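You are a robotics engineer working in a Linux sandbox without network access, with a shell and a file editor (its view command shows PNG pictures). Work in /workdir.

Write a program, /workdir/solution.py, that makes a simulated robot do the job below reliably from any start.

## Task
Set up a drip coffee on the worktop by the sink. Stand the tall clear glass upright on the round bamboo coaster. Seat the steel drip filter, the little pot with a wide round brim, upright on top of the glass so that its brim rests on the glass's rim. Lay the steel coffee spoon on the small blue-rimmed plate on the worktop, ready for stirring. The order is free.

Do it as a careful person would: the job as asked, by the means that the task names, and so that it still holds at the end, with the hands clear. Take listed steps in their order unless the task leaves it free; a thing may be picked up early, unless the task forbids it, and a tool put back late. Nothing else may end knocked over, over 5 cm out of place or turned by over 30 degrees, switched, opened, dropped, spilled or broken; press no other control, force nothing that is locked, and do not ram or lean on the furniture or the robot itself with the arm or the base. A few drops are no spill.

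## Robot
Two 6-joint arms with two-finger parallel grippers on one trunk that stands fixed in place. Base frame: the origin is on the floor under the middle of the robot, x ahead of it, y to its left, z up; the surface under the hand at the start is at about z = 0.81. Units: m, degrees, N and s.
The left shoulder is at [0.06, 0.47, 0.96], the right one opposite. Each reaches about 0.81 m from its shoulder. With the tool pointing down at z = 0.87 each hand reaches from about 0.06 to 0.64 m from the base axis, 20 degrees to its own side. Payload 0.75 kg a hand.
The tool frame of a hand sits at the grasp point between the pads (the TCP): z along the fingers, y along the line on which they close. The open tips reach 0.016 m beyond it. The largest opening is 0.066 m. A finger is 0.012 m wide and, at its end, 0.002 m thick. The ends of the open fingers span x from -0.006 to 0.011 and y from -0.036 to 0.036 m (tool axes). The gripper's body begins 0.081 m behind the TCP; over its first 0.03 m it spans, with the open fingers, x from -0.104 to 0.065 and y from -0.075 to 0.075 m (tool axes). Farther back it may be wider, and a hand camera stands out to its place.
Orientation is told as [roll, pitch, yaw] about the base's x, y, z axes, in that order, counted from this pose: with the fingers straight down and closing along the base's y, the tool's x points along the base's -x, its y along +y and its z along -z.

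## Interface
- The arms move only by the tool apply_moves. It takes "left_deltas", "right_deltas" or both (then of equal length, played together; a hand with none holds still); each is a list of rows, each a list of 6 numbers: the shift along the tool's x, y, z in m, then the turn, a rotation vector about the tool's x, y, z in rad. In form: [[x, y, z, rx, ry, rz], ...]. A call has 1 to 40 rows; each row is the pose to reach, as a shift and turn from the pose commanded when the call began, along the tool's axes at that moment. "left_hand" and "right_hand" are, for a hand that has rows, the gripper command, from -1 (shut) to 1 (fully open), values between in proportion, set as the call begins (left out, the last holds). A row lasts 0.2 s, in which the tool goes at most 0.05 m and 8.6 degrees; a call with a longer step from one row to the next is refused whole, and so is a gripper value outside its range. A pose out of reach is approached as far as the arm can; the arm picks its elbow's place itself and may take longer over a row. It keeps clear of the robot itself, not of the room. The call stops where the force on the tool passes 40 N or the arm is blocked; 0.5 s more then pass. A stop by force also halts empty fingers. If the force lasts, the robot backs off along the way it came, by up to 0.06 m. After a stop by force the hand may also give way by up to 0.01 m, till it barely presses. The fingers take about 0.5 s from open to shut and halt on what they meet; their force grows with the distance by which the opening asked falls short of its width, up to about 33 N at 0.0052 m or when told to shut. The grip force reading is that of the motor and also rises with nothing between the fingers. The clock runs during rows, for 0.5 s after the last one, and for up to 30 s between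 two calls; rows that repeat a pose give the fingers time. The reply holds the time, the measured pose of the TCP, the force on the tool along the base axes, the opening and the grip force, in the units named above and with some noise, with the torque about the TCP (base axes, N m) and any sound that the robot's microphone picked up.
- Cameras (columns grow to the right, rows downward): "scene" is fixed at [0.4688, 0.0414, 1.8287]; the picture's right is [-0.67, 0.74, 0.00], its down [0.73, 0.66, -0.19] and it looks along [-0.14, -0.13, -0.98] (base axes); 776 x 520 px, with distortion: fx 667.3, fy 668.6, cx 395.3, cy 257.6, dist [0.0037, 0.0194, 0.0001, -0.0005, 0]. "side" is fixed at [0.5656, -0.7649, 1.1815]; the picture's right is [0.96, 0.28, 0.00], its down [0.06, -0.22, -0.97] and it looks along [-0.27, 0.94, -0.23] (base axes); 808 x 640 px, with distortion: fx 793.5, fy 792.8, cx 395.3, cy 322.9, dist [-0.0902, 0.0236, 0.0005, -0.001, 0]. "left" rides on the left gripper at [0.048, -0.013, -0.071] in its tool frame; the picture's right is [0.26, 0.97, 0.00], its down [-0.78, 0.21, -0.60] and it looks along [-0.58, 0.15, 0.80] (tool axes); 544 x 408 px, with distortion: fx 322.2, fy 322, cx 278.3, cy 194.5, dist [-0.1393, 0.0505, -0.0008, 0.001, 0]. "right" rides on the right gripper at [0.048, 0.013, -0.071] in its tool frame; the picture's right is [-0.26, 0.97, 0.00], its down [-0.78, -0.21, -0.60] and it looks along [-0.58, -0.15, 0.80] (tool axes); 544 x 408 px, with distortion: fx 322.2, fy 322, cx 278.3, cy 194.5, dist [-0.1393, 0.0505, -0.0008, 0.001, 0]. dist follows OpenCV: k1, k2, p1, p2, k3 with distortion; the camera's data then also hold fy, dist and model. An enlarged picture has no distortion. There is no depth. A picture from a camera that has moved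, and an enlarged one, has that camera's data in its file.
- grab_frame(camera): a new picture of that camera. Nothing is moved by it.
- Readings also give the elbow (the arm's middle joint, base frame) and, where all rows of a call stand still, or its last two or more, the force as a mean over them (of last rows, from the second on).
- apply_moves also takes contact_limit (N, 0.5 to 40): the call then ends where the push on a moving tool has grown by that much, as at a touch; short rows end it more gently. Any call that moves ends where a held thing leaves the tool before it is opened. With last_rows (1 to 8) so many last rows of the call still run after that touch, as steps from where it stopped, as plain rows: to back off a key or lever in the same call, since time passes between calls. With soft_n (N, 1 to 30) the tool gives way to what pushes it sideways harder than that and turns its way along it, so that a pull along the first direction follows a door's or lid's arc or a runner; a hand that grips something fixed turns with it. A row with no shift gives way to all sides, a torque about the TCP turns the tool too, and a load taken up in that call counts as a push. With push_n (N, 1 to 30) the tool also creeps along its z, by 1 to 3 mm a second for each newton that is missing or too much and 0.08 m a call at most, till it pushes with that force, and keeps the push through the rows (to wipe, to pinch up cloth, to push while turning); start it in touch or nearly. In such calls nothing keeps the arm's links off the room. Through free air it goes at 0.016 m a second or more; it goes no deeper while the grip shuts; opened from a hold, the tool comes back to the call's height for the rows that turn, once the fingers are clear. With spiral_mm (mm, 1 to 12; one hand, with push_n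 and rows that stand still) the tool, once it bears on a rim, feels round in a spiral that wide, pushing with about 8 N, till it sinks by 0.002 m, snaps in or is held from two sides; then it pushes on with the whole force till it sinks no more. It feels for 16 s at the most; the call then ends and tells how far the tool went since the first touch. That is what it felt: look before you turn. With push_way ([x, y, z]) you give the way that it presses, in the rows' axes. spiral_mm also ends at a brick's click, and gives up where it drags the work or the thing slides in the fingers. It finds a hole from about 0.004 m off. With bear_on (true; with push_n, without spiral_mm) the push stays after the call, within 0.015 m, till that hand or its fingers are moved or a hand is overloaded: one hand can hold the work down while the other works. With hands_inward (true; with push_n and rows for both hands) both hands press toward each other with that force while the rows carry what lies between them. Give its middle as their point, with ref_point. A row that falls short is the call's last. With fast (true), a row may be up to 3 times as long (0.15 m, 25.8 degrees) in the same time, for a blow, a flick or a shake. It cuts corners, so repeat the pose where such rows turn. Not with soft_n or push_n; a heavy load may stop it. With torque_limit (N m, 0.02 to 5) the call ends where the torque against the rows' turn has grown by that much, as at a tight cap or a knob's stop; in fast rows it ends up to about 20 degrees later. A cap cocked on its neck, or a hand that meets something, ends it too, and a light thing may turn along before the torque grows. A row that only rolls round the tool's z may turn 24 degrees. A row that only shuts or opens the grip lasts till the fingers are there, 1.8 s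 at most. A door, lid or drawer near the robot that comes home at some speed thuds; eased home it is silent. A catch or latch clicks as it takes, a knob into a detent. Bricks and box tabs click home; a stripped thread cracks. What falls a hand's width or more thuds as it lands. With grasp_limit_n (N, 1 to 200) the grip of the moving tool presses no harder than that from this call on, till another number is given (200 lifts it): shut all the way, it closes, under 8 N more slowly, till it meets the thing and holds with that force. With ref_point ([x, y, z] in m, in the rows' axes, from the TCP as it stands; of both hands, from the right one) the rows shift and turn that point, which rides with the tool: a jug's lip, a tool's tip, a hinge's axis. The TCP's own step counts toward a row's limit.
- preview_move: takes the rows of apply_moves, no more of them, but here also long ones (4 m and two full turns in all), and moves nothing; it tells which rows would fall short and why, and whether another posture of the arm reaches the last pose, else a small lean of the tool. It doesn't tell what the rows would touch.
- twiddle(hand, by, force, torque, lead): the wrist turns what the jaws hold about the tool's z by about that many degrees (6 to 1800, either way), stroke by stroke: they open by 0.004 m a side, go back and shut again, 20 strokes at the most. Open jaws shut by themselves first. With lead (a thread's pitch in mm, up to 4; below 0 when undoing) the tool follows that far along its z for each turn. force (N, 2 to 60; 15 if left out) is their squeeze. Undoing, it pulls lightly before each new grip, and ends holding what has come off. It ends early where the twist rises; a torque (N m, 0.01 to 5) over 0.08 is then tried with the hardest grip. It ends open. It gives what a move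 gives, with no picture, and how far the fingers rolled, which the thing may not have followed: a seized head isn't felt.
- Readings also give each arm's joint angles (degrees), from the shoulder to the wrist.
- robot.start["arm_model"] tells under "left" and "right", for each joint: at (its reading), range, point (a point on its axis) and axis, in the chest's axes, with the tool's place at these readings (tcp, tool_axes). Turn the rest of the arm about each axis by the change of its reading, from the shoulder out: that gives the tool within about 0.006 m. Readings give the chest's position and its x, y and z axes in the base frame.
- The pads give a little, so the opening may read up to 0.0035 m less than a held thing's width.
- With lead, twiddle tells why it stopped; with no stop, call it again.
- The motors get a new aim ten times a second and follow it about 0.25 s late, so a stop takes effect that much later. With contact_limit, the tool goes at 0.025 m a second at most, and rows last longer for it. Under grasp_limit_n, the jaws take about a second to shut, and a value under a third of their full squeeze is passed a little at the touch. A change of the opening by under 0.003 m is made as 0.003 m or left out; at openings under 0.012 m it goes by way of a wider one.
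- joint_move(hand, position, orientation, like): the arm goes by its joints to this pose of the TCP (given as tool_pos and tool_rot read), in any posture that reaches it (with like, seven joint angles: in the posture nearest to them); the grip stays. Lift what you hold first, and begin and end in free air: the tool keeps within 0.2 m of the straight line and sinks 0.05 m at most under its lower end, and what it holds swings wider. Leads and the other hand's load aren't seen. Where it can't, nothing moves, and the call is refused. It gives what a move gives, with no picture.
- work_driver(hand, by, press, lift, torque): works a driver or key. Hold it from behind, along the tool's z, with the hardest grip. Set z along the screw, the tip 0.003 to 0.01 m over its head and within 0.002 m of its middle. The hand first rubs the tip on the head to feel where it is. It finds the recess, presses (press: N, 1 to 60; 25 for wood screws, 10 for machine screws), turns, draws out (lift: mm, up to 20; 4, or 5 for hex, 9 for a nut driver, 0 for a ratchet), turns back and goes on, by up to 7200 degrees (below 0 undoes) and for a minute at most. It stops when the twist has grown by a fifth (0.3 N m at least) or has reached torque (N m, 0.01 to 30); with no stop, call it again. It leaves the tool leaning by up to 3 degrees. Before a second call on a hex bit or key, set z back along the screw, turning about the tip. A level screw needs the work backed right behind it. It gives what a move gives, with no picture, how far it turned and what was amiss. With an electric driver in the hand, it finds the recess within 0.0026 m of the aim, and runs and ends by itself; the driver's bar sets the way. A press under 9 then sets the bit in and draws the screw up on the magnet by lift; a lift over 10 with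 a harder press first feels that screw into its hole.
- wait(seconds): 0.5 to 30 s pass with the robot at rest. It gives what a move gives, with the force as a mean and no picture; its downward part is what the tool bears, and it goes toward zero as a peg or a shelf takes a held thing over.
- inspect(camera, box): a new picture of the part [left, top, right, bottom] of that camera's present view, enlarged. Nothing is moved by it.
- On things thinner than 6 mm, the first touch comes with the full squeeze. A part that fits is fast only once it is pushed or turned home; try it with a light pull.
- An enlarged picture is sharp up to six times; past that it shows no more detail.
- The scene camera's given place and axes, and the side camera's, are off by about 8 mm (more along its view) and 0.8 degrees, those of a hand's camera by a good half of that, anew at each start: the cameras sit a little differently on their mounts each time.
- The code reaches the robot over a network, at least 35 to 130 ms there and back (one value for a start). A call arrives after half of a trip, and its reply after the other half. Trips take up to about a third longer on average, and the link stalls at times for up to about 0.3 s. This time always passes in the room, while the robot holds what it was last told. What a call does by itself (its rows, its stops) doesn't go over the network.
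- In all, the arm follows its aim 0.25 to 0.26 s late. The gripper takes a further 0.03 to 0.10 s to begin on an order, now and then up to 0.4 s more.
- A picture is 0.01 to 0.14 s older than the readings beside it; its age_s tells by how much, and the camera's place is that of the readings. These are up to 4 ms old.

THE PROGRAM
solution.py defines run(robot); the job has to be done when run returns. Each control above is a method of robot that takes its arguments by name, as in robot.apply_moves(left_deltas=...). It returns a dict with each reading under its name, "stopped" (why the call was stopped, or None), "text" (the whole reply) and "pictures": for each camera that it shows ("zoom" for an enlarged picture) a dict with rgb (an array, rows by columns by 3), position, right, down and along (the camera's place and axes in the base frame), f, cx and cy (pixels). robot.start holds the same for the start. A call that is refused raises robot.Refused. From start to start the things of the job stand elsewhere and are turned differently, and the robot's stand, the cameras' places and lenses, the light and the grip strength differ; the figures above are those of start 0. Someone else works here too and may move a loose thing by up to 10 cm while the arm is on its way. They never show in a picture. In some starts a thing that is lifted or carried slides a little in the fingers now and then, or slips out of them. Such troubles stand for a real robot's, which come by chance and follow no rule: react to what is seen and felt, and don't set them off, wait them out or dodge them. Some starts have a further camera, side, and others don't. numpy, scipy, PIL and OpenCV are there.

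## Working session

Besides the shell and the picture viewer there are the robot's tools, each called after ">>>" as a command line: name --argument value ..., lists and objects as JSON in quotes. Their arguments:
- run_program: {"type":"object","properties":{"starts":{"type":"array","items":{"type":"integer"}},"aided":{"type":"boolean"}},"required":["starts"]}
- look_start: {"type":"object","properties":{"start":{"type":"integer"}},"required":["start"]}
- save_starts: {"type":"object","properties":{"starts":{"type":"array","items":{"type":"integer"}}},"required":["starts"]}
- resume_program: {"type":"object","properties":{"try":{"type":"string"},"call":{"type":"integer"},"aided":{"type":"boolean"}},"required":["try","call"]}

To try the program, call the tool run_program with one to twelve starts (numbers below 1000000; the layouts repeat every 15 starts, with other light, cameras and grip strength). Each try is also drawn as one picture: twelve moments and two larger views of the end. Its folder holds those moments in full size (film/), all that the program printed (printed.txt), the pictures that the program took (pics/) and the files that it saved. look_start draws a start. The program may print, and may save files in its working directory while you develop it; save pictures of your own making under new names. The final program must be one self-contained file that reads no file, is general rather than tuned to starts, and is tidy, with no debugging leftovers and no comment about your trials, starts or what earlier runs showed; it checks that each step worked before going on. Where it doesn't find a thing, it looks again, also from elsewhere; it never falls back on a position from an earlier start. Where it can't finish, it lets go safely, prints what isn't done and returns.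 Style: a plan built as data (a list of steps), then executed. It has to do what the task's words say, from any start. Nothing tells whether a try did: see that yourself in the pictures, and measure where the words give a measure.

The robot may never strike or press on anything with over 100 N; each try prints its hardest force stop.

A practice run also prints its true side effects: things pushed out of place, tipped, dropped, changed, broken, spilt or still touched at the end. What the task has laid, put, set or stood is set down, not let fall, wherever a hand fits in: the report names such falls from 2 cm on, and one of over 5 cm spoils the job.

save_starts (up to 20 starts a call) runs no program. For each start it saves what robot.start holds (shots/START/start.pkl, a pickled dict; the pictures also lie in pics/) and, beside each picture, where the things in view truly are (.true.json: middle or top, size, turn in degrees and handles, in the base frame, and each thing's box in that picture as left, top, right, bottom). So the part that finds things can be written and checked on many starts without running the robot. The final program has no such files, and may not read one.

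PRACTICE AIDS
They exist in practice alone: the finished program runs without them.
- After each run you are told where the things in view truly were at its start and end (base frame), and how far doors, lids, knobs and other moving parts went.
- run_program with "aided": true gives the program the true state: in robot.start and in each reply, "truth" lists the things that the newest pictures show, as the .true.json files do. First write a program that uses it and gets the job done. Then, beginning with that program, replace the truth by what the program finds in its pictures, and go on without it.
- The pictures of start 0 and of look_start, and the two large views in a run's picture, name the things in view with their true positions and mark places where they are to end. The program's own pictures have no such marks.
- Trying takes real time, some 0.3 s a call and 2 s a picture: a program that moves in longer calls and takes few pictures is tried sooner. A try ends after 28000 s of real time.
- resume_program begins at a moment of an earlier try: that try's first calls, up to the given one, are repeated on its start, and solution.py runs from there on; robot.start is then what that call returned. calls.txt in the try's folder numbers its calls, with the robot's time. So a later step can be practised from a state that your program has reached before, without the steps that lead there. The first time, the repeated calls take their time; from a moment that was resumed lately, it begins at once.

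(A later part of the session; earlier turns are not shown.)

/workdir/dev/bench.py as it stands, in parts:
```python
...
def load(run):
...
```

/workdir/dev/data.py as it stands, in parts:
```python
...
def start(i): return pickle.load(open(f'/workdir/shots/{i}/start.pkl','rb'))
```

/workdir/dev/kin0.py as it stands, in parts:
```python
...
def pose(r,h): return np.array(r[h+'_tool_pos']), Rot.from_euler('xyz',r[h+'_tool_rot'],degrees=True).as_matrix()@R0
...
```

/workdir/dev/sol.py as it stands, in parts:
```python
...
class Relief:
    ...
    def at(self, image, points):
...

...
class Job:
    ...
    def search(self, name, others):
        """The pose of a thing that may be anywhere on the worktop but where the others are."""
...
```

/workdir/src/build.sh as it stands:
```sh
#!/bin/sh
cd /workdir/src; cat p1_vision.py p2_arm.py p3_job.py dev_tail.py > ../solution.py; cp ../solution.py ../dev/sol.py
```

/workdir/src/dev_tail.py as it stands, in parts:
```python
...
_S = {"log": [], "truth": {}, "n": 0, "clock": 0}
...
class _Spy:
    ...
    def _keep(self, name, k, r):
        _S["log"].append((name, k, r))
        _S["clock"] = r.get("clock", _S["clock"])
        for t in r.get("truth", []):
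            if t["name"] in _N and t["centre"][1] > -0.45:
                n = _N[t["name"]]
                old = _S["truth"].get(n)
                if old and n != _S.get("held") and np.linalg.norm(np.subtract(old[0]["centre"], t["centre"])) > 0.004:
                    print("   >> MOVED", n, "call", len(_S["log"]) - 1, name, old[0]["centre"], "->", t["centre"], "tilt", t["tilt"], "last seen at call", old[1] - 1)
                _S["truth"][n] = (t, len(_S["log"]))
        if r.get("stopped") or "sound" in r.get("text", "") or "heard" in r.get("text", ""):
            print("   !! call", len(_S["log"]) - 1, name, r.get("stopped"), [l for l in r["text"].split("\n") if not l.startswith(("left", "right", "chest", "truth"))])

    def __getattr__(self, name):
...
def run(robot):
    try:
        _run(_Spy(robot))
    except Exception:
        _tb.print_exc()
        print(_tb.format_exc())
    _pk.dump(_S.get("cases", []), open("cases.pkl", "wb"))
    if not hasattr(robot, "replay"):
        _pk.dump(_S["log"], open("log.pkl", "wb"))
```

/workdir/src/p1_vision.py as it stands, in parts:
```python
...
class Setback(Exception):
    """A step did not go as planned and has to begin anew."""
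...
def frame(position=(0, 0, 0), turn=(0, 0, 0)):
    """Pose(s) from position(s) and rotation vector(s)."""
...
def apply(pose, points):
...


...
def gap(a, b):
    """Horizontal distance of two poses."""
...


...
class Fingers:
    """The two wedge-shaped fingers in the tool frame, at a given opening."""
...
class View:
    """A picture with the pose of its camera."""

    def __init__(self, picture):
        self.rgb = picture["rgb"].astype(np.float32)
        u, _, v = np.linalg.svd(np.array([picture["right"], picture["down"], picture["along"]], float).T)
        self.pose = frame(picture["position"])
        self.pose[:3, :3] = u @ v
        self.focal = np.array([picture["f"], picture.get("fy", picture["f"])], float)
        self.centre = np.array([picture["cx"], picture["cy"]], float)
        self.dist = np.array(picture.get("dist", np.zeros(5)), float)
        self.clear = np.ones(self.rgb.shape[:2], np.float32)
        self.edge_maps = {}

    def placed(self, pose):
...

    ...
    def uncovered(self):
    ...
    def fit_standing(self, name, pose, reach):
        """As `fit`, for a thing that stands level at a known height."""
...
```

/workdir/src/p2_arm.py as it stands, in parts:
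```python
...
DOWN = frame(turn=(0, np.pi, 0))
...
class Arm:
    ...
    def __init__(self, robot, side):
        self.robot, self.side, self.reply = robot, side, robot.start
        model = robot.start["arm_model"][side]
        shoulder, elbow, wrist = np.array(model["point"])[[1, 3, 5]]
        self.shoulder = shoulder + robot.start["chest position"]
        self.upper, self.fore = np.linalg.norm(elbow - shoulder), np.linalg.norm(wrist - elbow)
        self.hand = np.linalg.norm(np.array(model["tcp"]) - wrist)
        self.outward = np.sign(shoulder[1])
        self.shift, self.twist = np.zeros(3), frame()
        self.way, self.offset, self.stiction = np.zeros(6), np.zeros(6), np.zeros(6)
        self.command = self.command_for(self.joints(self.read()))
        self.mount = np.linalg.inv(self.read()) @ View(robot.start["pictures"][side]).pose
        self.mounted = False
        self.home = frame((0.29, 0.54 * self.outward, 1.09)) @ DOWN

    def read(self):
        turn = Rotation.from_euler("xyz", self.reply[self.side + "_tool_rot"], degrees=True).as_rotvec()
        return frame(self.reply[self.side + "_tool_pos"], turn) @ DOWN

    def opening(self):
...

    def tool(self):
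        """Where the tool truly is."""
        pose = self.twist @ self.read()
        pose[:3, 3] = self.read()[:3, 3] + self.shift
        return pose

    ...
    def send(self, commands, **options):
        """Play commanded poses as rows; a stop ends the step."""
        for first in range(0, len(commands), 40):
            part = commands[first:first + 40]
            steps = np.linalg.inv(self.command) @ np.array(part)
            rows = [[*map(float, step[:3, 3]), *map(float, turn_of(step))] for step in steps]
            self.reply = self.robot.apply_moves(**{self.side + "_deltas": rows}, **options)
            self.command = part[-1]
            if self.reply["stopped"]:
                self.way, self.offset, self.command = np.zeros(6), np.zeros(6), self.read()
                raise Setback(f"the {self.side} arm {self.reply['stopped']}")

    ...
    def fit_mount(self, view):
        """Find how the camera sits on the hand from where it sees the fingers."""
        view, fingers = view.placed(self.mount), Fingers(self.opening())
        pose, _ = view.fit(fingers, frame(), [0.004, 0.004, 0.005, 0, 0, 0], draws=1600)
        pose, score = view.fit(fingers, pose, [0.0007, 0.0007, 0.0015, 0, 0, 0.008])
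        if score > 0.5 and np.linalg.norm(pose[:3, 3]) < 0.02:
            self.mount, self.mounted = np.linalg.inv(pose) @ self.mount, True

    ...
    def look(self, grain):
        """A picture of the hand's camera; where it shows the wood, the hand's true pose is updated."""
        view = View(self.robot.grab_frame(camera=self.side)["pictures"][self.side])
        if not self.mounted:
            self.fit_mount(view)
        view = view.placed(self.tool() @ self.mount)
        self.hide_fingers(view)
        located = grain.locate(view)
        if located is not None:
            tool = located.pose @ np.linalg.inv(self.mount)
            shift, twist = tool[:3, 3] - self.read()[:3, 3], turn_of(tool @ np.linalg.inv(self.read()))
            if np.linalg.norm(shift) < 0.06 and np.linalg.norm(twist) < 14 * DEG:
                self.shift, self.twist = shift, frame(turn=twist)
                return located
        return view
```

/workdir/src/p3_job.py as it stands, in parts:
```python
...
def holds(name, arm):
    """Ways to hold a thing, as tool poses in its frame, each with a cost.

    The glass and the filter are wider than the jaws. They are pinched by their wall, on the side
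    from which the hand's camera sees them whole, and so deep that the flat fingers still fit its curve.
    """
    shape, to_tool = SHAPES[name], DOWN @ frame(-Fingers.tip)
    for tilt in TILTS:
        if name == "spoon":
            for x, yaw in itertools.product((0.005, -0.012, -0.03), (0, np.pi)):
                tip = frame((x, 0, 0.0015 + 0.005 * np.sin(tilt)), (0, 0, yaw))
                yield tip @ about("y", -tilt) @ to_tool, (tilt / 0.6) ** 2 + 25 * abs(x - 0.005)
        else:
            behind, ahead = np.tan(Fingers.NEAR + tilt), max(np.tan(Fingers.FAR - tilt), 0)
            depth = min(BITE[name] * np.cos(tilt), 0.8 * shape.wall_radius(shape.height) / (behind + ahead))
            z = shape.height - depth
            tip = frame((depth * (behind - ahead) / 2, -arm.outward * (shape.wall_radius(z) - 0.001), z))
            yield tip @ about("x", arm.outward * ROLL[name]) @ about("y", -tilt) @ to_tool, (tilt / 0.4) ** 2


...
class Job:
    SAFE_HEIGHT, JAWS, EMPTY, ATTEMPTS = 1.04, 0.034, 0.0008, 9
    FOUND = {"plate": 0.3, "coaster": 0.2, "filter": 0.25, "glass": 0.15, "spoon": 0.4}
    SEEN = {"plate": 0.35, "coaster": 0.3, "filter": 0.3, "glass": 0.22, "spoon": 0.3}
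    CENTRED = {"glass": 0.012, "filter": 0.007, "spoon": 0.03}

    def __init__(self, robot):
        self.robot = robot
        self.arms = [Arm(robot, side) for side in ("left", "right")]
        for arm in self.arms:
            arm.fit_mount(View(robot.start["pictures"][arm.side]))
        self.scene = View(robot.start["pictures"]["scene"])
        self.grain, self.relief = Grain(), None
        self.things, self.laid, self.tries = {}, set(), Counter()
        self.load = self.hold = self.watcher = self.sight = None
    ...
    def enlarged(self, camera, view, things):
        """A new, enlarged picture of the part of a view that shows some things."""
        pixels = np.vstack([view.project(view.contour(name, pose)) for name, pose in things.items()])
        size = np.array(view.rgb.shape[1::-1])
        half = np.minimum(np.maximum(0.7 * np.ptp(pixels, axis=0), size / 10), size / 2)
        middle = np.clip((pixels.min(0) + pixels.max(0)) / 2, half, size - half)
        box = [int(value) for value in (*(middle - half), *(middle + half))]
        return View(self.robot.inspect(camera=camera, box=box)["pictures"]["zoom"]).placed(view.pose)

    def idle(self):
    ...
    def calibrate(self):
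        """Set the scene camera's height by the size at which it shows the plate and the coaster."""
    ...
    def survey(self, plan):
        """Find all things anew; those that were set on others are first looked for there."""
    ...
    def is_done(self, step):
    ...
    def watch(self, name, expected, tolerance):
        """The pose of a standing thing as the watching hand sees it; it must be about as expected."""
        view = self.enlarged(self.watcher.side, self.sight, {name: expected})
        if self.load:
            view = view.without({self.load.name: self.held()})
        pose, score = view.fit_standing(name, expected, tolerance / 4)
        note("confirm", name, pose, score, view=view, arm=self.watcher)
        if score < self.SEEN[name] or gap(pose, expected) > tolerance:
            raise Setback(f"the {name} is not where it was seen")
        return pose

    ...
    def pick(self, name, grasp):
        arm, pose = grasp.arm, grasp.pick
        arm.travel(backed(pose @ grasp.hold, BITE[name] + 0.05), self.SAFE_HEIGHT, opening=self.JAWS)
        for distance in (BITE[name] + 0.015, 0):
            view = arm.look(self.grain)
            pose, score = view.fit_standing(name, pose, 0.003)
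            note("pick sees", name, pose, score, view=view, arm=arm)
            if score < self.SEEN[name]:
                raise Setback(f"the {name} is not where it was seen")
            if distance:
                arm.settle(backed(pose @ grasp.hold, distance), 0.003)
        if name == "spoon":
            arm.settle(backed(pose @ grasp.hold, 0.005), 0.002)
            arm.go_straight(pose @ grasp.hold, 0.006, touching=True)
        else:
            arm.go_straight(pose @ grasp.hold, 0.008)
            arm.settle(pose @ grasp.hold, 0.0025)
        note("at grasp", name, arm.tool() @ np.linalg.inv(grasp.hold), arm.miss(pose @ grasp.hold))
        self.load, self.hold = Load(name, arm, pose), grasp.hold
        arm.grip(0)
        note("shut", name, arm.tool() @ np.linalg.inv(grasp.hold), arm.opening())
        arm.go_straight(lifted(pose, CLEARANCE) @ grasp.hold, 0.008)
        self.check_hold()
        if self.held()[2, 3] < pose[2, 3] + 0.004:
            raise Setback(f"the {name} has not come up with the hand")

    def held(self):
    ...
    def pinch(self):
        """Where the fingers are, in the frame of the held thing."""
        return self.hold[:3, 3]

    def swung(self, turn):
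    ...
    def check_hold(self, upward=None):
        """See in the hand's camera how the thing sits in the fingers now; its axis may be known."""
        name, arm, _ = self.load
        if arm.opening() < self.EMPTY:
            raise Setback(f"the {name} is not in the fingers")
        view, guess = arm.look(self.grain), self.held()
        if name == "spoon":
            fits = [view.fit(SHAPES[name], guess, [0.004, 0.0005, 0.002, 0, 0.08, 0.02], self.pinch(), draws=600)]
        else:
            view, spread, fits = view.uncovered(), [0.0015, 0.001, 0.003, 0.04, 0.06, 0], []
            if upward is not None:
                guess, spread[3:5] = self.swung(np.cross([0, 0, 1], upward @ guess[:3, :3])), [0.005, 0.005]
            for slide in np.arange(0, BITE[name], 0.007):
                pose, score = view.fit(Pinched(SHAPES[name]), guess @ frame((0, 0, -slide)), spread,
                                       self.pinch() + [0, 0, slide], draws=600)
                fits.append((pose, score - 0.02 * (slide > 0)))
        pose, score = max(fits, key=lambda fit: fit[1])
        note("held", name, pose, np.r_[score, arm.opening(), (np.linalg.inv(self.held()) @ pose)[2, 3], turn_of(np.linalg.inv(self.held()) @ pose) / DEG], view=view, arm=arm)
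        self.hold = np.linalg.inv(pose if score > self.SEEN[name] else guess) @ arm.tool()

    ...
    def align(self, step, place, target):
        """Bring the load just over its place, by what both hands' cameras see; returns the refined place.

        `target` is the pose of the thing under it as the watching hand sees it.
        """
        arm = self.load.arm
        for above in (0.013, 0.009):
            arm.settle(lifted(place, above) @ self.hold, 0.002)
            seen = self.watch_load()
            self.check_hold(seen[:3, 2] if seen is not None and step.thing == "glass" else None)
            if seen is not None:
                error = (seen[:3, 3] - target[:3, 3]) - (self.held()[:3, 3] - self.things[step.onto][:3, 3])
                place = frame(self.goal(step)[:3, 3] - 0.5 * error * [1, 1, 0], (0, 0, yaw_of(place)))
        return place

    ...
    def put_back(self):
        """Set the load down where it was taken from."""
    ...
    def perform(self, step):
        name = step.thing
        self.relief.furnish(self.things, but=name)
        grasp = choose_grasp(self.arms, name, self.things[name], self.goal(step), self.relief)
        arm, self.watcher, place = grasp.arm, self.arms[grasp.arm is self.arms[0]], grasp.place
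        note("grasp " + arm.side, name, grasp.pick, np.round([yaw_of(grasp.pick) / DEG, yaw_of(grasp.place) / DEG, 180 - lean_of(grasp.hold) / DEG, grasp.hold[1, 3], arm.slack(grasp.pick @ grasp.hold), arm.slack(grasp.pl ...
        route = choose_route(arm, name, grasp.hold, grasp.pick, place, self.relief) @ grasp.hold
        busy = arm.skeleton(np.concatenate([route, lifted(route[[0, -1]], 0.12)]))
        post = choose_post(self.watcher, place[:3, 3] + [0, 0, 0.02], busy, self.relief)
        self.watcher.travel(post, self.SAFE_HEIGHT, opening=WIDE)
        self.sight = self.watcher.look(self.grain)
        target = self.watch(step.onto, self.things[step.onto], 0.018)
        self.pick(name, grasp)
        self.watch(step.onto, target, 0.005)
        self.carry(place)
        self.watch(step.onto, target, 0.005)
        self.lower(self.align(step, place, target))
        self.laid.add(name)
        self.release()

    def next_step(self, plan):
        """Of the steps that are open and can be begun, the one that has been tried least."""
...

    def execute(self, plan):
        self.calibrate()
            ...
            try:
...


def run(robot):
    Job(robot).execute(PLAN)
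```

```bash
cd /workdir; python3 - <<'E'
s=open('src/p1_vision.py').read()
s=s.replace('''        self.pose[:3, :3] = u @ v
''','''        self.pose[:3, :3] = u @ v
        self.told = self.pose
''')
s=s.replace('''    """A picture with the pose of its camera."""''','''    """A picture with the pose of its camera: as the robot told it, and as far as it is truly known."""''')
open('src/p1_vision.py','w').write(s)

s=open('src/p2_arm.py').read()
s=s.replace('''        self.robot, self.side, self.reply = robot, side, robot.start
''','''        self.robot, self.side = robot, side
        self.take_readings(robot.start)
''')
s=s.replace('''        self.mount = np.linalg.inv(self.read()) @ View(robot.start["pictures"][side]).pose
''','''        self.mount = self.told_mount = np.linalg.inv(self.read()) @ View(robot.start["pictures"][side]).told
''')
a=s.index('    def read(self):'); b=s.index('    def tool(self):')
s=s[:a]+'''    def take_readings(self, reply):
        turn = Rotation.from_euler("xyz", reply[self.side + "_tool_rot"], degrees=True).as_rotvec()
        self.reading = frame(reply[self.side + "_tool_pos"], turn) @ DOWN
        self.opening = reply[self.side + "_opening"]

'''+s[b:]
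s=s.replace('self.read()','self.reading').replace('self.opening()','self.opening')
s=s.replace('''            self.reply = self.robot.apply_moves(**{self.side + "_deltas": rows}, **options)
            self.command = part[-1]
            if self.reply["stopped"]:
''','''            reply = self.robot.apply_moves(**{self.side + "_deltas": rows}, **options)
            self.take_readings(reply)
            self.command = part[-1]
            if reply["stopped"]:
''').replace("{self.reply['stopped']}","{reply['stopped']}")
s=s.replace('''        if not self.mounted:
            self.fit_mount(view)
''','''        self.reading = view.told @ np.linalg.inv(self.told_mount)
        if not self.mounted:
            self.fit_mount(view)
''')
open('src/p2_arm.py','w').write(s)

s=open('src/p3_job.py').read()
s=s.replace('arm.opening()','arm.opening')
s=s.replace("tip = frame((depth * (behind - ahead) / 2,","tip = frame((depth * (behind - ahead) / 4,")
s=s.replace('''        return View(self.robot.inspect(camera=camera, box=box)["pictures"]["zoom"]).placed(view.pose)
''','''        zoom = View(self.robot.inspect(camera=camera, box=box)["pictures"]["zoom"])
        return zoom.placed(view.pose @ np.linalg.inv(view.told) @ zoom.told)
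''')
s=s.replace('''        if self.held()[2, 3] < pose[2, 3] + 0.004:
            raise Setback(f"the {name} has not come up with the hand")
''','')
s=s.replace('''        return self.hold[:3, 3]
''','''        return apply(self.hold, Fingers.tip[None])[0]
''').replace('"""Where the fingers are, in','"""Where the fingertips are, in')
s=s.replace("view.uncovered(), [0.0015, 0.001, 0.003, 0.04, 0.06, 0], []","view.uncovered(), [0.003, 0.001, 0.003, 0.04, 0.06, 0], []")
s=s.replace('''        pose, score = view.fit_standing(name, expected, tolerance / 4)
''','''        pose, score = view.fit_standing(name, expected, tolerance / 5)
''').replace("if score < self.SEEN[name] or gap(pose, expected) > tolerance:","if score < 0.7 * self.SEEN[name] or gap(pose, expected) > tolerance:")
s=s.replace("self.watch(step.onto, target, 0.005)","self.watch(step.onto, target, 0.009)")
s=s.replace("- 0.5 * error * [1, 1, 0]","- self.TRUST[step.thing] * error * [1, 1, 0]")
s=s.replace('''"spoon": 0.03}
''','''"spoon": 0.03}
    TRUST = {"glass": 0.75, "filter": 0.4, "spoon": 0.5}
''')
a=s.index('    def execute(self, plan):'); b=s.index('def run(robot):')
s=s[:a]+'''    def advance(self, plan, may_begin):
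        """Free the hands, look at the worktop and do one more step; False where none is begun."""
        if self.load:
            self.put_back()
        if self.relief is None:
            self.calibrate()
        self.survey(plan)
        step = self.next_step(plan)
        if step is None or not may_begin:
            return False
        self.tries[step] += 1
        self.perform(step)
        return True

    def execute(self, plan):
        for attempt in range(self.ATTEMPTS + 3):
            try:
                if not self.advance(plan, attempt < self.ATTEMPTS):
                    break
            except (Setback, self.robot.Refused) as setback:
                print("Setback:", setback)
        for step in plan:
            print(f"{step.thing} on the {step.onto}:", "done" if self.is_done(step) else "NOT done")


'''+s[b:]
s=s.replace("1.04, 0.034, 0.0008, 9","1.04, 0.034, 0.0008, 10")
open('src/p3_job.py','w').write(s)

s=open('src/dev_tail.py').read()
s=s.replace('arm.opening()','arm.opening')
s=s.replace('''        _S["log"].append((name, k, r))''','''        _S["log"].append((name, k, {a: b for a, b in r.items() if a != "pictures"}))''')
s=s.replace('''r.get("stopped"), [l for l in r["text"].split("\\n") if not l.startswith(("left", "right", "chest", "truth"))])''','''[l[:150] for l in r["text"].split("\\n") if not l.startswith(("left", "right", "chest", "truth", "clock"))], _S.get("held"), _S["truth"].get(_S.get("held"), [{}])[0].get("centre"))''')
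s=s.replace('''    _pk.dump(_S.get("cases", [])''','''    print("." * 1500)
    _pk.dump(_S.get("cases", [])''')
open('src/dev_tail.py','w').write(s)
E
sh src/build.sh; grep -n "reply\|read()" solution.py | head -20; cd dev; python3 t_plan.py | head -2 | cut -c1-200
```

```text
494:    def take_readings(self, reply):
495:        turn = Rotation.from_euler("xyz", reply[self.side + "_tool_rot"], degrees=True).as_rotvec()
496:        self.reading = frame(reply[self.side + "_tool_pos"], turn) @ DOWN
497:        self.opening = reply[self.side + "_opening"]
567:            reply = self.robot.apply_moves(**{self.side + "_deltas": rows}, **options)
568:            self.take_readings(reply)
570:            if reply["stopped"]:
572:                raise Setback(f"the {self.side} arm {reply['stopped']}")
0 glass r t20 y62>62 s73 c0,0 h24 L28 post d36 a28 s121 | spoon l t30 y-32>-50 s53 c0,2 h41 L23 post d32 a27 s148 | filter r t15 y39>59 s43 c0,0 h139 L18 post d48 a27 s156 0.9s
1 glass r t25 y62>72 s62 c0,0 h24 L32 post d36 a27 s117 | spoon l t20 y-2>-40 s63 c0,0 h41 L15 post d36 a28 s111 | filter r t25 y69>59 s63 c0,0 h139 L18 post d44 a27 s140 0.7s
```

```bash
cd /workdir/dev; cat > summ.py <<'E'
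import sys,glob,re,pickle,numpy as np,os
np.set_printoptions(suppress=True,linewidth=220,precision=1)
for d in sorted(glob.glob(f'/workdir/runs/{sys.argv[1]}_start*'),key=lambda d:int(d.split('start')[1])):
    L=open(d+'/printed.txt').read().split('\n'); print('==',os.path.basename(d), 'calls',open(d+'/calls.txt').read().split('\n')[-2][:12], '|', ' '.join(l.split(':')[1] for l in L if ' on the ' in l and 'done' in l))
    for i,l in enumerate(L):
        if re.search('Setback|MOVED|!!|not to be|Error|Traceback',l):
            if 'Setback' in l and 'arm stopped' not in l: print('    ',re.sub(' +',' ',L[i-1].split('| sh')[0]))
            print('    ',l[:230])
    if not os.path.exists(d+'/cases.pkl'): continue
    C=pickle.load(open(d+'/cases.pkl','rb')); sc={}
    for c in C: sc.setdefault((c['what'],c['name']),[]).append(float(np.ravel(c['value'])[0]))
    print('     min scores',' '.join(f"{w.split()[0][:4]}-{n[:2]} {min(v):.2f}" for (w,n),v in sc.items()))
    sl=[f"{c['name'][:2]}@{c['call']}:{c['value'][2]*1000:.0f}" for c in C if c['what']=='held' and abs(c['value'][2])>0.004]
    if sl: print('     slides',sl)
    if os.path.exists(d+'/log.pkl'):
        log=pickle.load(open(d+'/log.pkl','rb')); N={'tall glass':'glass','bamboo coaster':'coaster','drip coffee filter':'filter','coffee spoon':'spoon','small plate':'plate'}
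        T={}; at={}
        for i,(n,k,r) in enumerate(log):
            for t in r.get('truth',[]):
                if t['name'] in N and t['centre'][1]>-0.45: T[N[t['name']]]=t
            at[i]=dict(T)
        o=[]
        for l in L:
            m=re.match(r'\[ *(\d+) .*\] down +(\w+)',l)
            if m and 'v=0.001' in l and at[int(m[1])]:
                t=at[int(m[1])-1]; t1=at[int(m[1])]; n=m[2]; u={'glass':'coaster','filter':'glass','spoon':'plate'}[n]
                if u in t: o.append(f"{n[:2]} pre {(np.subtract(t[n]['centre'],t[u]['centre'])*1000)[:2]} t{t[n]['tilt']} down {(np.subtract(t1[n]['centre'],t1[u]['centre'])*1000)} t{t1[n]['tilt']}")
        print('     '+' | '.join(o))
        F=max(np.linalg.norm(r[s+'_ft_force']) for n,k,r in log if n=='apply_moves' for s in('left','right')); print('     max end force %.0f'%F)
E
```

```text
(no output)
```

>>> run_program --starts '[0,4,6,8,9,10,11,22]' --aided true

```text
start 0: the program ran to its end; ended at 193 s after 116 calls; force stops 0; side effects: none; picture: runs/011_start0/film.png
truly, at the start (base frame, m): tall glass middle [0.57, -0.18, 0.868], turned 31.0 degrees; bamboo coaster middle [0.308, -0.092, 0.813], turned 112.0 degrees; drip coffee filter middle [0.293, 0.041, 0.843], turned -162.0 degrees; coffee spoon middle [0.419, 0.2, 0.815], turned 148.0 degrees; small plate middle [0.505, -0.006, 0.821], turned -4.0 degrees; muddy lime middle [0.391, -0.24, 0.829], turned -90.0 degrees; muddy lime middle [0.341, -0.3, 0.828], turned -90.0 degrees
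truly, at the end (base frame, m): tall glass middle [0.31, -0.093, 0.874], turned 34.0 degrees; bamboo coaster middle [0.308, -0.092, 0.813], turned 112.0 degrees; drip coffee filter middle [0.31, -0.094, 0.96], turned -147.0 degrees; coffee spoon middle [0.504, -0.005, 0.834], turned 139.0 degrees; small plate middle [0.505, -0.006, 0.821], turned -4.0 degrees; dish brush middle [0.4, 0.5, 0.83], turned -90.0 degrees; muddy lime middle [0.341, -0.3, 0.828], turned -90.0 degrees; muddy lime middle [0.391, -0.24, 0.829], turned -90.0 degrees; wiping cloth middle [0.49, 0.801, 0.816], its own corners [[0.371, 0.836, 0.813], [0.372, 0.832, 0.82], [0.589, 0.868, 0.819], [0.588, 0.872, 0.813]], 53% lying open; tomato ketchup bottle flip lid middle [0.73, 0.535, 1.01], turned to -0.0 degrees (shut 0.0, open 150.0); flask cup middle [0.73, 0.64, 1.042], turned -90.0 degrees
truly, parts that move: tomato ketchup bottle flip lid turns from 0 (shut) to 150 (open) degrees: -0 at the start, -0 to -0 on the way, -0 at the end; soap pump slides from 0 (shut) to 14 (open) mm: -0 at the start, -0 to -0 on the way, -0 at the end; top window-side drawer slides from 0 (shut) to 360 (open) mm: -0 at the start, -0 to -0 on the way, -0 at the end
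an [0.4 0.4] v=0.4342 | -true [ -5.6 -13.9  -0. ] tilt 0
[104 170.5s] held        filter  [ 302.6 -106.1  973.1] lean [0.2 0.5] v=[ 0.4132  0.003  -0.     -0.0015  0.0457  0.    ] | -true [ -7.4 -13.1   0.1] tilt 1 | sh [ -9.6 -11.7   2.3] tw [ 1.3  0.8 -0.2]
[107 174.3s] watch held  filter  [ 305.  -108.1  969.6] lean [0.2 0.1] v=0.4328 | -true [ -5.  -14.1   0.6] tilt 0
[108 174.3s] held        filter  [ 303.2 -107.7  969.3] lean [-0.1 -0. ] v=[ 0.4172  0.003   0.      0.0232 -0.0124 -0.    ] | -true [ -6.8 -13.7  -0.7] tilt 0 | sh [ -9.4 -12.1   2.1] tw [ 1.4  0.8 -0.2]
[109 176.9s] down        filter  [ 303.3 -107.   960.2] lean [-0.2 -0.1] v=0.001 | -true [ -6.7 -13.    0.2] tilt 0
[115 192.4s] still       filter  [ 304.3 -105.9  960. ] lean [0.6 1. ] v=0.6204 | -true [ -5.7 -11.9  -0. ] tilt 0
[116 192.4s] still       spoon   [497.8 -18.8 835. ] lean [0. 0.] v=0.5733 | -true [ -6.2 -13.8   1. ] tilt 2
glass on the coaster: done
spoon on the plate: done
filter on the glass: done
.........................................................................................................................................................................................................................................................................................................................................................................................................................................................................................................................................................................................................................................................................................................................................................................................................................................................................................................................................................................................................................................................................................................................................................................................................................................................................................................................................................................................................................................................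...................................................................................................

start 4: the program ran to its end; ended at 201 s after 117 calls; force stops 0; side effects: none; picture: runs/011_start4/film.png
truly, at the start (base frame, m): tall glass middle [0.541, -0.125, 0.868], turned 8.0 degrees; bamboo coaster middle [0.3, -0.086, 0.813], turned -140.0 degrees; drip coffee filter middle [0.353, 0.058, 0.843], turned -160.0 degrees; coffee spoon middle [0.339, 0.228, 0.815], turned -58.0 degrees; small plate middle [0.533, 0.056, 0.821], turned -147.0 degrees; muddy lime middle [0.42, -0.132, 0.829], turned -90.0 degrees; sink tap spout middle [0.692, -0.862, 1.154], turned to 0.0 degrees (shut 0.0, open 60.0); muddy lime middle [0.37, -0.192, 0.828], turned -90.0 degrees; bag of lemons middle [0.744, -0.598, 1.236], turned -90.0 degrees
truly, at the end (base frame, m): tall glass middle [0.301, -0.091, 0.874], turned 13.0 degrees; bamboo coaster middle [0.3, -0.086, 0.813], turned -140.0 degrees; drip coffee filter middle [0.297, -0.095, 0.96], turned -160.0 degrees; coffee spoon middle [0.535, 0.055, 0.835], turned -30.0 degrees; small plate middle [0.533, 0.056, 0.821], turned -147.0 degrees; dish brush middle [0.4, 0.5, 0.83], turned -90.0 degrees
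truly, parts that move: sink tap spout turns from 0 (shut) to 60 (open) degrees: 0 at the start, 0 to 0 on the way, 0 at the end; tomato ketchup bottle flip lid turns from 0 (shut) to 150 (open) degrees: -0 at the start, -0 to -0 on the way, -0 at the end; top window-side drawer slides from 0 (shut) to 360 (open) mm: -0 at the start, -0 to -0 on the way, -0 at the end
d  filter  [325.4 -79.5 976.3] lean [-0.6  0.8] v=0.3858 | -true [29.4 14.5 -0.7] tilt 1
[106 179.6s] held        filter  [323.5 -73.5 971.4] lean [-0.2  0.1] v=[ 0.4894  0.005   0.      0.0362 -0.0243 -0.    ] | -true [27.5 20.5 -5.6] tilt 1 | sh [32.1 11.6 -9.8] tw [-0.4  1.9  0.5]
[108 181.9s] watch held  filter  [326.3 -76.8 974.6] lean [-0.7  0.5] v=0.3897 | -true [29.3 15.2 -0.4] tilt 1
[109 181.9s] held        filter  [325.4 -72.  969.2] lean [-0.1 -0.3] v=[ 0.4823  0.005  -0.      0.0036 -0.0109  0.    ] | -true [28.4 20.  -6.8] tilt 1 | sh [ 32.7  11.  -10. ] tw [-0.3  2.   0.5]
[110 184.7s] down        filter  [325.8 -73.9 958.1] lean [0.3 0.2] v=0.001 | -true [28.8 20.1 -6.9] tilt 1
[116 200.0s] still       filter  [321.3 -78.3 960. ] lean [-1.2 -1.2] v=0.6637 | -true [24.3 16.7 -0. ] tilt 0
[117 200.0s] still       spoon   [559.3  76.8 835. ] lean [0. 0.] v=0.4598 | -true [24.3 21.8 -0. ] tilt 5
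glass on the coaster: done
spoon on the plate: done
filter on the glass: done
............................................................................................................................................................................................................................................................................................................................................................................................................................................................................................................................................................................................................................................................................................................................................................................................................................................................................................................................................................................................................................................................................................................................................................................................................................................................................................................................................................................................................................................................................................................................................................

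start 6: the program ran to its end; ended at 203 s after 117 calls; force stops 0; side effects: none; picture: runs/011_start6/film.png
truly, at the start (base frame, m): tall glass middle [0.569, -0.167, 0.868], turned 154.0 degrees; bamboo coaster middle [0.347, -0.027, 0.813], turned -86.0 degrees; drip coffee filter middle [0.302, 0.098, 0.843], turned 70.0 degrees; coffee spoon middle [0.308, 0.249, 0.815], turned -106.0 degrees; small plate middle [0.522, 0.231, 0.821], turned -1.0 degrees; dish brush middle [0.4, 0.5, 0.83], turned -90.0 degrees; sink tap spout middle [0.692, -0.862, 1.154], turned to 0.0 degrees (shut 0.0, open 60.0); bag of lemons middle [0.744, -0.598, 1.236], turned -90.0 degrees; muddy lime middle [0.42, -0.147, 0.829], turned -90.0 degrees; opened fish sauce bottle cap middle [0.72, 0.31, 1.004], turned -90.0 degrees; small plate middle [0.46, -0.68, 0.639], turned -90.0 degrees
truly, at the end (base frame, m): tall glass middle [0.343, -0.032, 0.874], turned 173.0 degrees; bamboo coaster middle [0.347, -0.027, 0.813], turned -86.0 degrees; drip coffee filter middle [0.344, -0.031, 0.96], turned 57.0 degrees; coffee spoon middle [0.521, 0.23, 0.835], turned -59.0 degrees; small plate middle [0.522, 0.231, 0.821], turned -1.0 degrees; dish brush middle [0.4, 0.5, 0.83], turned -90.0 degrees; muddy lime middle [0.37, -0.207, 0.828], turned -90.0 degrees; wiping cloth middle [0.49, 0.801, 0.816], its own corners [[0.371, 0.836, 0.813], [0.372, 0.832, 0.82], [0.589, 0.868, 0.819], [0.588, 0.872, 0.813]], 53% lying open; tomato ketchup bottle flip lid middle [0.73, 0.535, 1.01], turned to -0.0 degrees (shut 0.0, open 150.0)
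truly, parts that move: sink tap spout turns from 0 (shut) to 60 (open) degrees: 0 at the start, 0 to 0 on the way, 0 at the end; tomato ketchup bottle flip lid turns from 0 (shut) to 150 (open) degrees: -0 at the start, -0 to -0 on the way, -0 at the end; top window-side drawer slides from 0 (shut) to 360 (open) mm: -0 at the start, -0 to -0 on the way, -0 at the end; soap pump slides from 0 (shut) to 14 (open) mm: -0 at the start, -0 to -0 on the way, -0 at the end
watch held  filter  [343.1 -30.9 974.2] lean [-0.1 -0. ] v=0.5912 | -true [-1.9  1.1  1.2] tilt 0
[106 179.5s] held        filter  [343.8 -30.1 973.4] lean [ 0.  -0.2] v=[ 0.553   0.0046  0.0002 -0.0833  0.0506  0.    ] | -true [-1.2  1.9  0.4] tilt 0 | sh [ 2.3  7.1 -1.4] tw [1.  1.9 2.5]
[108 182.3s] watch held  filter  [341.7 -28.5 969.3] lean [0.  0.2] v=0.5816 | -true [-2.3  1.5  1.3] tilt 0
[109 182.3s] held        filter  [342.2 -28.3 969.1] lean [-0.1 -0.2] v=[ 0.5601  0.0046  0.      0.0115 -0.0393  0.    ] | -true [-1.8  1.7  1.1] tilt 0 | sh [ 1.9  7.  -1.1] tw [1.1 1.7 2.6]
[110 185.2s] down        filter  [341.8 -29.4 961.3] lean [-0.1  0.1] v=0.001 | -true [-2.2  1.6  1.3] tilt 0
[116 202.4s] still       filter  [341.3 -30.1 960. ] lean [-0.4 -0.2] v=0.7006 | -true [-2.7  0.9 -0. ] tilt 0
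[117 202.4s] still       spoon   [516.6 233.8 835. ] lean [0. 0.] v=0.5273 | -true [-4.4  3.8 -0. ] tilt 2
glass on the coaster: done
spoon on the plate: done
filter on the glass: done
............................................................................................................................................................................................................................................................................................................................................................................................................................................................................................................................................................................................................................................................................................................................................................................................................................................................................................................................................................................................................................................................................................................................................................................................................................................................................................................................................................................................................................................................................................................................................................

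start 8: the program ran to its end; ended at 230 s after 128 calls; force stops 0; side effects: none; picture: runs/011_start8/film.png
truly, at the start (base frame, m): tall glass middle [0.546, -0.168, 0.868], turned -32.0 degrees; bamboo coaster middle [0.316, -0.155, 0.813], turned -8.0 degrees; drip coffee filter middle [0.315, 0.025, 0.843], turned 55.0 degrees; coffee spoon middle [0.415, 0.206, 0.815], turned -36.0 degrees; small plate middle [0.564, 0.011, 0.821], turned 158.0 degrees; muddy lime middle [0.37, -0.283, 0.828], turned -90.0 degrees; muddy lime middle [0.42, -0.223, 0.829], turned -90.0 degrees; dish brush middle [0.4, 0.45, 0.83], turned -90.0 degrees
truly, at the end (base frame, m): tall glass middle [0.318, -0.16, 0.874], turned -6.0 degrees; bamboo coaster middle [0.316, -0.155, 0.813], turned -8.0 degrees; drip coffee filter middle [0.317, -0.159, 0.96], turned 38.0 degrees; coffee spoon middle [0.546, 0.018, 0.83], turned -41.0 degrees; small plate middle [0.564, 0.011, 0.821], turned 158.0 degrees; dish brush middle [0.4, 0.45, 0.83], turned -90.0 degrees; muddy lime middle [0.37, -0.283, 0.828], turned -90.0 degrees; wiping cloth middle [0.49, 0.751, 0.816], its own corners [[0.371, 0.786, 0.813], [0.372, 0.782, 0.82], [0.589, 0.818, 0.819], [0.588, 0.823, 0.813]], 53% lying open; flask cup middle [0.73, 0.59, 1.042], turned -90.0 degrees; muddy lime middle [0.42, -0.223, 0.829], turned -90.0 degrees; tomato ketchup bottle flip lid middle [0.73, 0.485, 1.01], turned to -0.0 degrees (shut 0.0, open 150.0)
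truly, parts that move: tomato ketchup bottle flip lid turns from 0 (shut) to 150 (open) degrees: -0 at the start, -0 to -0 on the way, -0 at the end; top window-side drawer slides from 0 (shut) to 360 (open) mm: -0 at the start, -0 to -0 on the way, -0 at the end; soap pump slides from 0 (shut) to 14 (open) mm: -0 at the start, -0 to -0 on the way, -0 at the end
-0.3 -0.1] v=0.4694 | -true [-13.   -7.9  -0.7] tilt 0
[116 208.6s] held        filter  [ 302.3 -169.   972.2] lean [-0.1 -0.4] v=[ 0.5252  0.0024  0.      0.0333 -0.0896 -0.    ] | -true [-13.7  -9.   -0.8] tilt 0 | sh [-14.6  -6.2   0.2] tw [ 0.  -2.5  3.2]
[119 211.9s] watch held  filter  [ 304.7 -167.3  968.2] lean [-0.   0.8] v=0.4603 | -true [-13.3  -7.3  -0.8] tilt 1
[120 211.9s] held        filter  [ 304.1 -168.4  968.1] lean [-0.   0.5] v=[ 0.5199  0.0024  0.      0.0019 -0.0454 -0.    ] | -true [-13.9  -8.4  -0.9] tilt 1 | sh [-14.8  -6.2   0.3] tw [-0.  -2.4  3.3]
[121 214.5s] down        filter  [ 303.  -167.7  961.4] lean [0.1 0.2] v=0.001 | -true [-14.   -8.7  -0.6] tilt 1
[127 229.0s] still       filter  [ 305.2 -167.4  960. ] lean [1.  0.2] v=0.7165 | -true [-11.8  -8.4  -0. ] tilt 0
[128 229.0s] still       spoon   [531.9  11.4 835. ] lean [0. 0.] v=0.7314 | -true [-14.1  -6.6   5. ] tilt 6
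glass on the coaster: done
spoon on the plate: done
filter on the glass: done
............................................................................................................................................................................................................................................................................................................................................................................................................................................................................................................................................................................................................................................................................................................................................................................................................................................................................................................................................................................................................................................................................................................................................................................................................................................................................................................................................................................................................................................................................................................................................................

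start 9: the program ran to its end; ended at 209 s after 118 calls; force stops 0; side effects: none; picture: runs/011_start9/film.png
truly, at the start (base frame, m): tall glass middle [0.511, -0.131, 0.868], turned 33.0 degrees; bamboo coaster middle [0.329, -0.02, 0.813], turned 166.0 degrees; drip coffee filter middle [0.353, 0.129, 0.843], turned -8.0 degrees; coffee spoon middle [0.309, 0.282, 0.815], turned 50.0 degrees; small plate middle [0.556, 0.118, 0.821], turned -154.0 degrees; muddy lime middle [0.42, -0.107, 0.829], turned -90.0 degrees; muddy lime middle [0.37, -0.167, 0.828], turned -90.0 degrees; sink tap spout middle [0.692, -0.862, 1.154], turned to 0.0 degrees (shut 0.0, open 60.0); bag of lemons middle [0.744, -0.598, 1.236], turned -90.0 degrees; small plate middle [0.46, -0.68, 0.639], turned -90.0 degrees
truly, at the end (base frame, m): tall glass middle [0.33, -0.023, 0.874], turned 21.0 degrees; bamboo coaster middle [0.329, -0.02, 0.813], turned 166.0 degrees; drip coffee filter middle [0.329, -0.022, 0.96], turned -20.0 degrees; coffee spoon middle [0.555, 0.116, 0.834], turned 139.0 degrees; small plate middle [0.556, 0.118, 0.821], turned -154.0 degrees; dish brush middle [0.4, 0.5, 0.83], turned -90.0 degrees; wiping cloth middle [0.49, 0.801, 0.816], its own corners [[0.371, 0.836, 0.813], [0.372, 0.832, 0.82], [0.589, 0.868, 0.819], [0.588, 0.872, 0.813]], 53% lying open
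truly, parts that move: sink tap spout turns from 0 (shut) to 60 (open) degrees: 0 at the start, 0 to 0 on the way, 0 at the end; top window-side drawer slides from 0 (shut) to 360 (open) mm: -0 at the start, -0 to -0 on the way, -0 at the end; tomato ketchup bottle flip lid turns from 0 (shut) to 150 (open) degrees: -0 at the start, -0 to -0 on the way, -0 at the end; basin cupboard right door turns from 0 (shut) to 100 (open) degrees: 0 at the start, 0 to 0 on the way, 0 at the end; soap pump slides from 0 (shut) to 14 (open) mm: -0 at the start, -0 to -0 on the way, -0 at the end
9.2 974.1] lean [ 0.2 -1. ] v=0.5983 | -true [-10.4   1.8   1.1] tilt 1
[105 183.6s] held        filter  [318.8 -18.  971.8] lean [-0.3 -0.6] v=[ 0.519   0.0019 -0.     -0.0008 -0.0043 -0.    ] | -true [-11.2   3.   -1.2] tilt 1 | sh [-15.1   0.8   0.8] tw [-2.2  0.7 -1.8]
[108 187.0s] watch held  filter  [320.5 -18.4 971.2] lean [ 0.3 -0.7] v=0.5994 | -true [-10.5   2.6   1.2] tilt 1
[109 187.0s] held        filter  [319.9 -17.3 968.4] lean [-0.1 -0.4] v=[ 0.5125  0.0019 -0.0001 -0.0451  0.122   0.    ] | -true [-11.1   3.7  -1.6] tilt 1 | sh [-15.1   1.    0.3] tw [-2.3  0.7 -1.8]
[111 190.8s] down        filter  [318.  -18.8 960.2] lean [0.1 0.2] v=0.001 | -true [-11.    3.2  -1.8] tilt 0
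[117 208.2s] still       filter  [320.7 -18.2 960. ] lean [ 0.9 -0.1] v=0.7585 | -true [-8.3  3.8 -0. ] tilt 0
[118 208.2s] still       spoon   [545.8 118.7 835. ] lean [-0. -0.] v=0.6374 | -true [-9.2  2.7  1. ] tilt 8
glass on the coaster: done
spoon on the plate: done
filter on the glass: done
............................................................................................................................................................................................................................................................................................................................................................................................................................................................................................................................................................................................................................................................................................................................................................................................................................................................................................................................................................................................................................................................................................................................................................................................................................................................................................................................................................................................................................................................................................................................................................

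start 10: the program ran to its end; ended at 205 s after 113 calls; force stops 0; side effects: none; picture: runs/011_start10/film.png
truly, at the start (base frame, m): tall glass middle [0.55, -0.146, 0.868], turned 135.0 degrees; bamboo coaster middle [0.33, -0.097, 0.813], turned 170.0 degrees; drip coffee filter middle [0.353, 0.039, 0.843], turned 94.0 degrees; coffee spoon middle [0.397, 0.171, 0.815], turned 180.0 degrees; small plate middle [0.536, 0.02, 0.821], turned -83.0 degrees; sink tap spout middle [0.692, -0.862, 1.154], turned to 0.0 degrees (shut 0.0, open 60.0); muddy lime middle [0.42, -0.209, 0.829], turned -90.0 degrees
truly, at the end (base frame, m): tall glass middle [0.327, -0.099, 0.874], turned 137.0 degrees; bamboo coaster middle [0.33, -0.097, 0.813], turned 170.0 degrees; drip coffee filter middle [0.328, -0.106, 0.96], turned 80.0 degrees; coffee spoon middle [0.521, 0.026, 0.83], turned -41.0 degrees; small plate middle [0.536, 0.02, 0.821], turned -83.0 degrees; dish brush middle [0.4, 0.5, 0.83], turned -90.0 degrees; muddy lime middle [0.37, -0.269, 0.828], turned -90.0 degrees
truly, parts that move: sink tap spout turns from 0 (shut) to 60 (open) degrees: 0 at the start, 0 to 0 on the way, 0 at the end; top window-side drawer slides from 0 (shut) to 360 (open) mm: -0 at the start, -0 to -0 on the way, -0 at the end; soap pump slides from 0 (shut) to 14 (open) mm: -0 at the start, -0 to -0 on the way, -0 at the end; tomato ketchup bottle flip lid turns from 0 (shut) to 150 (open) degrees: -0 at the start, -0 to -0 on the way, -0 at the end
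tch held  filter  [322.8 -98.5 972.3] lean [0.2 0.3] v=0.4611 | -true [-2.2  9.5  1.3] tilt 0
[102 183.4s] held        filter  [322.6 -99.5 971.5] lean [0.3 0.1] v=[ 0.5268  0.0024 -0.0001  0.07   -0.0028  0.    ] | -true [-2.4  8.5  0.5] tilt 0 | sh [-2.9 14.2 -0.8] tw [-0.8 -3.4 -0.9]
[104 186.5s] watch held  filter  [324.6 -95.9 969.8] lean [0.1 0.1] v=0.4602 | -true [-2.4 10.1  1.8] tilt 0
[105 186.5s] held        filter  [324.5 -96.9 968.7] lean [-0.1 -0.1] v=[ 0.5445  0.0024  0.      0.0295 -0.008   0.    ] | -true [-2.5  9.1  0.7] tilt 0 | sh [-2.9 14.4 -0.7] tw [-0.7 -3.4 -0.9]
[106 190.1s] down        filter  [324.9 -97.5 960.5] lean [-0.4 -0.1] v=0.001 | -true [-2.1  8.5  0.5] tilt 0
[112 204.5s] still       filter  [325.9 -98.9 960. ] lean [ 0.4 -0.5] v=0.7596 | -true [-2.1  7.1 -0. ] tilt 0
[113 204.5s] still       spoon   [515.9  35.5 835. ] lean [0. 0.] v=0.5607 | -true [-5.1  9.5  5. ] tilt 6
glass on the coaster: done
spoon on the plate: done
filter on the glass: done
.........................................................................................................................................................................................................................................................................................................................................................................................................................................................................................................................................................................................................................................................................................................................................................................................................................................................................................................................................................................................................................................................................................................................................................................................................................................................................................................................................................................................................................................................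...................................................................................................

start 11: the program ran to its end; ended at 198 s after 114 calls; force stops 0; side effects: none; picture: runs/011_start11/film.png
truly, at the start (base frame, m): tall glass middle [0.55, -0.212, 0.868], turned -162.0 degrees; bamboo coaster middle [0.312, -0.139, 0.813], turned -56.0 degrees; drip coffee filter middle [0.36, 0.04, 0.843], turned 170.0 degrees; coffee spoon middle [0.47, 0.151, 0.815], turned -5.0 degrees; small plate middle [0.529, -0.018, 0.821], turned -1.0 degrees; muddy lime middle [0.42, -0.218, 0.829], turned -90.0 degrees; muddy lime middle [0.37, -0.278, 0.828], turned -90.0 degrees; sink tap spout middle [0.692, -0.912, 1.154], turned to 0.0 degrees (shut 0.0, open 60.0); dish brush middle [0.4, 0.45, 0.83], turned -90.0 degrees
truly, at the end (base frame, m): tall glass middle [0.311, -0.139, 0.874], turned 171.0 degrees; bamboo coaster middle [0.312, -0.139, 0.813], turned -57.0 degrees; drip coffee filter middle [0.314, -0.14, 0.96], turned 153.0 degrees; coffee spoon middle [0.517, -0.005, 0.83], turned -48.0 degrees; small plate middle [0.529, -0.018, 0.821], turned -1.0 degrees; dish brush middle [0.4, 0.45, 0.83], turned -90.0 degrees; muddy lime middle [0.37, -0.278, 0.828], turned -90.0 degrees; muddy lime middle [0.42, -0.218, 0.829], turned -90.0 degrees
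truly, parts that move: sink tap spout turns from 0 (shut) to 60 (open) degrees: 0 at the start, 0 to 0 on the way, 0 at the end; top window-side drawer slides from 0 (shut) to 360 (open) mm: -0 at the start, -0 to -0 on the way, -0 at the end; soap pump slides from 0 (shut) to 14 (open) mm: -0 at the start, -0 to -0 on the way, -0 at the end
-149.8  972.7] lean [-0.1  0.3] v=0.4904 | -true [ 2.5 -8.8  0.7] tilt 0
[103 175.0s] held        filter  [ 315.  -150.2  972. ] lean [0.1 0.3] v=[ 0.497   0.0041 -0.      0.024   0.0025  0.    ] | -true [ 2.  -9.2 -0. ] tilt 0 | sh [  3.1 -10.   -1.5] tw [-0.1  0.7 -1.9]
[105 177.8s] watch held  filter  [ 315.7 -150.3  969.5] lean [-0.2  0.4] v=0.4901 | -true [ 2.7 -8.3  0.5] tilt 0
[106 177.8s] held        filter  [ 315.1 -150.4  969.1] lean [0.1 0.2] v=[ 0.4906  0.0041  0.0001  0.0088 -0.1169  0.    ] | -true [ 2.1 -8.4  0.1] tilt 0 | sh [  3.1 -10.2  -1.3] tw [-0.1  0.7 -1.9]
[107 180.8s] down        filter  [ 316.1 -149.3  960.2] lean [-0.2 -0.1] v=0.001 | -true [ 3.1 -8.3  0.2] tilt 0
[113 196.7s] still       filter  [ 316.7 -148.7  960. ] lean [-0.1  0.1] v=0.6975 | -true [ 2.7 -8.7 -0. ] tilt 0
[114 196.7s] still       spoon   [518.8 -14.8 835. ] lean [0. 0.] v=0.6006 | -true [ 1.8 -9.8  5. ] tilt 6
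glass on the coaster: done
spoon on the plate: done
filter on the glass: done
............................................................................................................................................................................................................................................................................................................................................................................................................................................................................................................................................................................................................................................................................................................................................................................................................................................................................................................................................................................................................................................................................................................................................................................................................................................................................................................................................................................................................................................................................................................................................................

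start 22: the program ran to its end; ended at 211 s after 122 calls; force stops 0; side effects: none; picture: runs/011_start22/film.png
truly, at the start (base frame, m): tall glass middle [0.586, -0.175, 0.868], turned -122.0 degrees; bamboo coaster middle [0.3, -0.198, 0.813], turned 73.0 degrees; drip coffee filter middle [0.346, -0.016, 0.843], turned 126.0 degrees; coffee spoon middle [0.324, 0.18, 0.815], turned 72.0 degrees; small plate middle [0.561, 0.001, 0.821], turned -76.0 degrees; muddy lime middle [0.42, -0.23, 0.829], turned -90.0 degrees; muddy lime middle [0.37, -0.29, 0.828], turned -90.0 degrees; dish brush middle [0.4, 0.4, 0.83], turned -90.0 degrees
truly, at the end (base frame, m): tall glass middle [0.299, -0.205, 0.874], turned -134.0 degrees; bamboo coaster middle [0.3, -0.198, 0.813], turned 73.0 degrees; drip coffee filter middle [0.299, -0.205, 0.96], turned 96.0 degrees; coffee spoon middle [0.547, 0.013, 0.83], turned -48.0 degrees; small plate middle [0.561, 0.001, 0.821], turned -75.0 degrees; dish brush middle [0.4, 0.4, 0.83], turned -90.0 degrees; muddy lime middle [0.37, -0.29, 0.828], turned -90.0 degrees; wiping cloth middle [0.49, 0.701, 0.816], its own corners [[0.371, 0.736, 0.813], [0.372, 0.732, 0.82], [0.589, 0.768, 0.819], [0.588, 0.772, 0.813]], 53% lying open; muddy lime middle [0.42, -0.23, 0.829], turned -90.0 degrees
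truly, parts that move: top window-side drawer slides from 0 (shut) to 360 (open) mm: -0 at the start, -0 to -0 on the way, -0 at the end
er  [ 299.6 -193.8  974.6] lean [-0.2  0. ] v=0.4544 | -true [-0.4 10.2 -0.4] tilt 0
[111 190.3s] held        filter  [ 299.7 -194.   973.7] lean [-0.2 -0. ] v=[ 0.529   0.0045 -0.0001  0.1131  0.0866  0.    ] | -true [-0.3 10.  -1.3] tilt 0 | sh [-2.1 12.7 -1.5] tw [0.7 0.5 1.1]
[113 192.7s] watch held  filter  [ 299.6 -194.7  968.4] lean [0.1 0.2] v=0.4419 | -true [-0.4 10.3 -0.6] tilt 0
[114 192.7s] held        filter  [ 299.6 -194.6  968. ] lean [-0.   0.3] v=[ 0.5147  0.0045 -0.0001 -0.0924  0.0611  0.    ] | -true [-0.4 10.4 -1. ] tilt 0 | sh [-2.1 12.7 -1.4] tw [0.7 0.6 1.1]
[115 195.4s] down        filter  [ 299.6 -194.2  959.5] lean [ 0. -0.] v=0.001 | -true [ 0.6 10.8 -0.5] tilt 0
[121 210.5s] still       filter  [ 299.1 -195.1  960. ] lean [ 0.2 -0.3] v=0.5662 | -true [ 0.1  9.9 -0. ] tilt 0
[122 210.5s] still       spoon   [546.8  22.3 835. ] lean [0. 0.] v=0.6367 | -true [-0.2  9.3  5. ] tilt 6
glass on the coaster: done
spoon on the plate: done
filter on the glass: done
...............................................................................................................................................................................................................................................................................................................................................................................................................................................................................................................................................................................................................................................................................................................................................................................................................................................................................................................................................................................................................................................................................................................................................................................................................................................................................................................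.............................................................................................................................................................................................................................................
```

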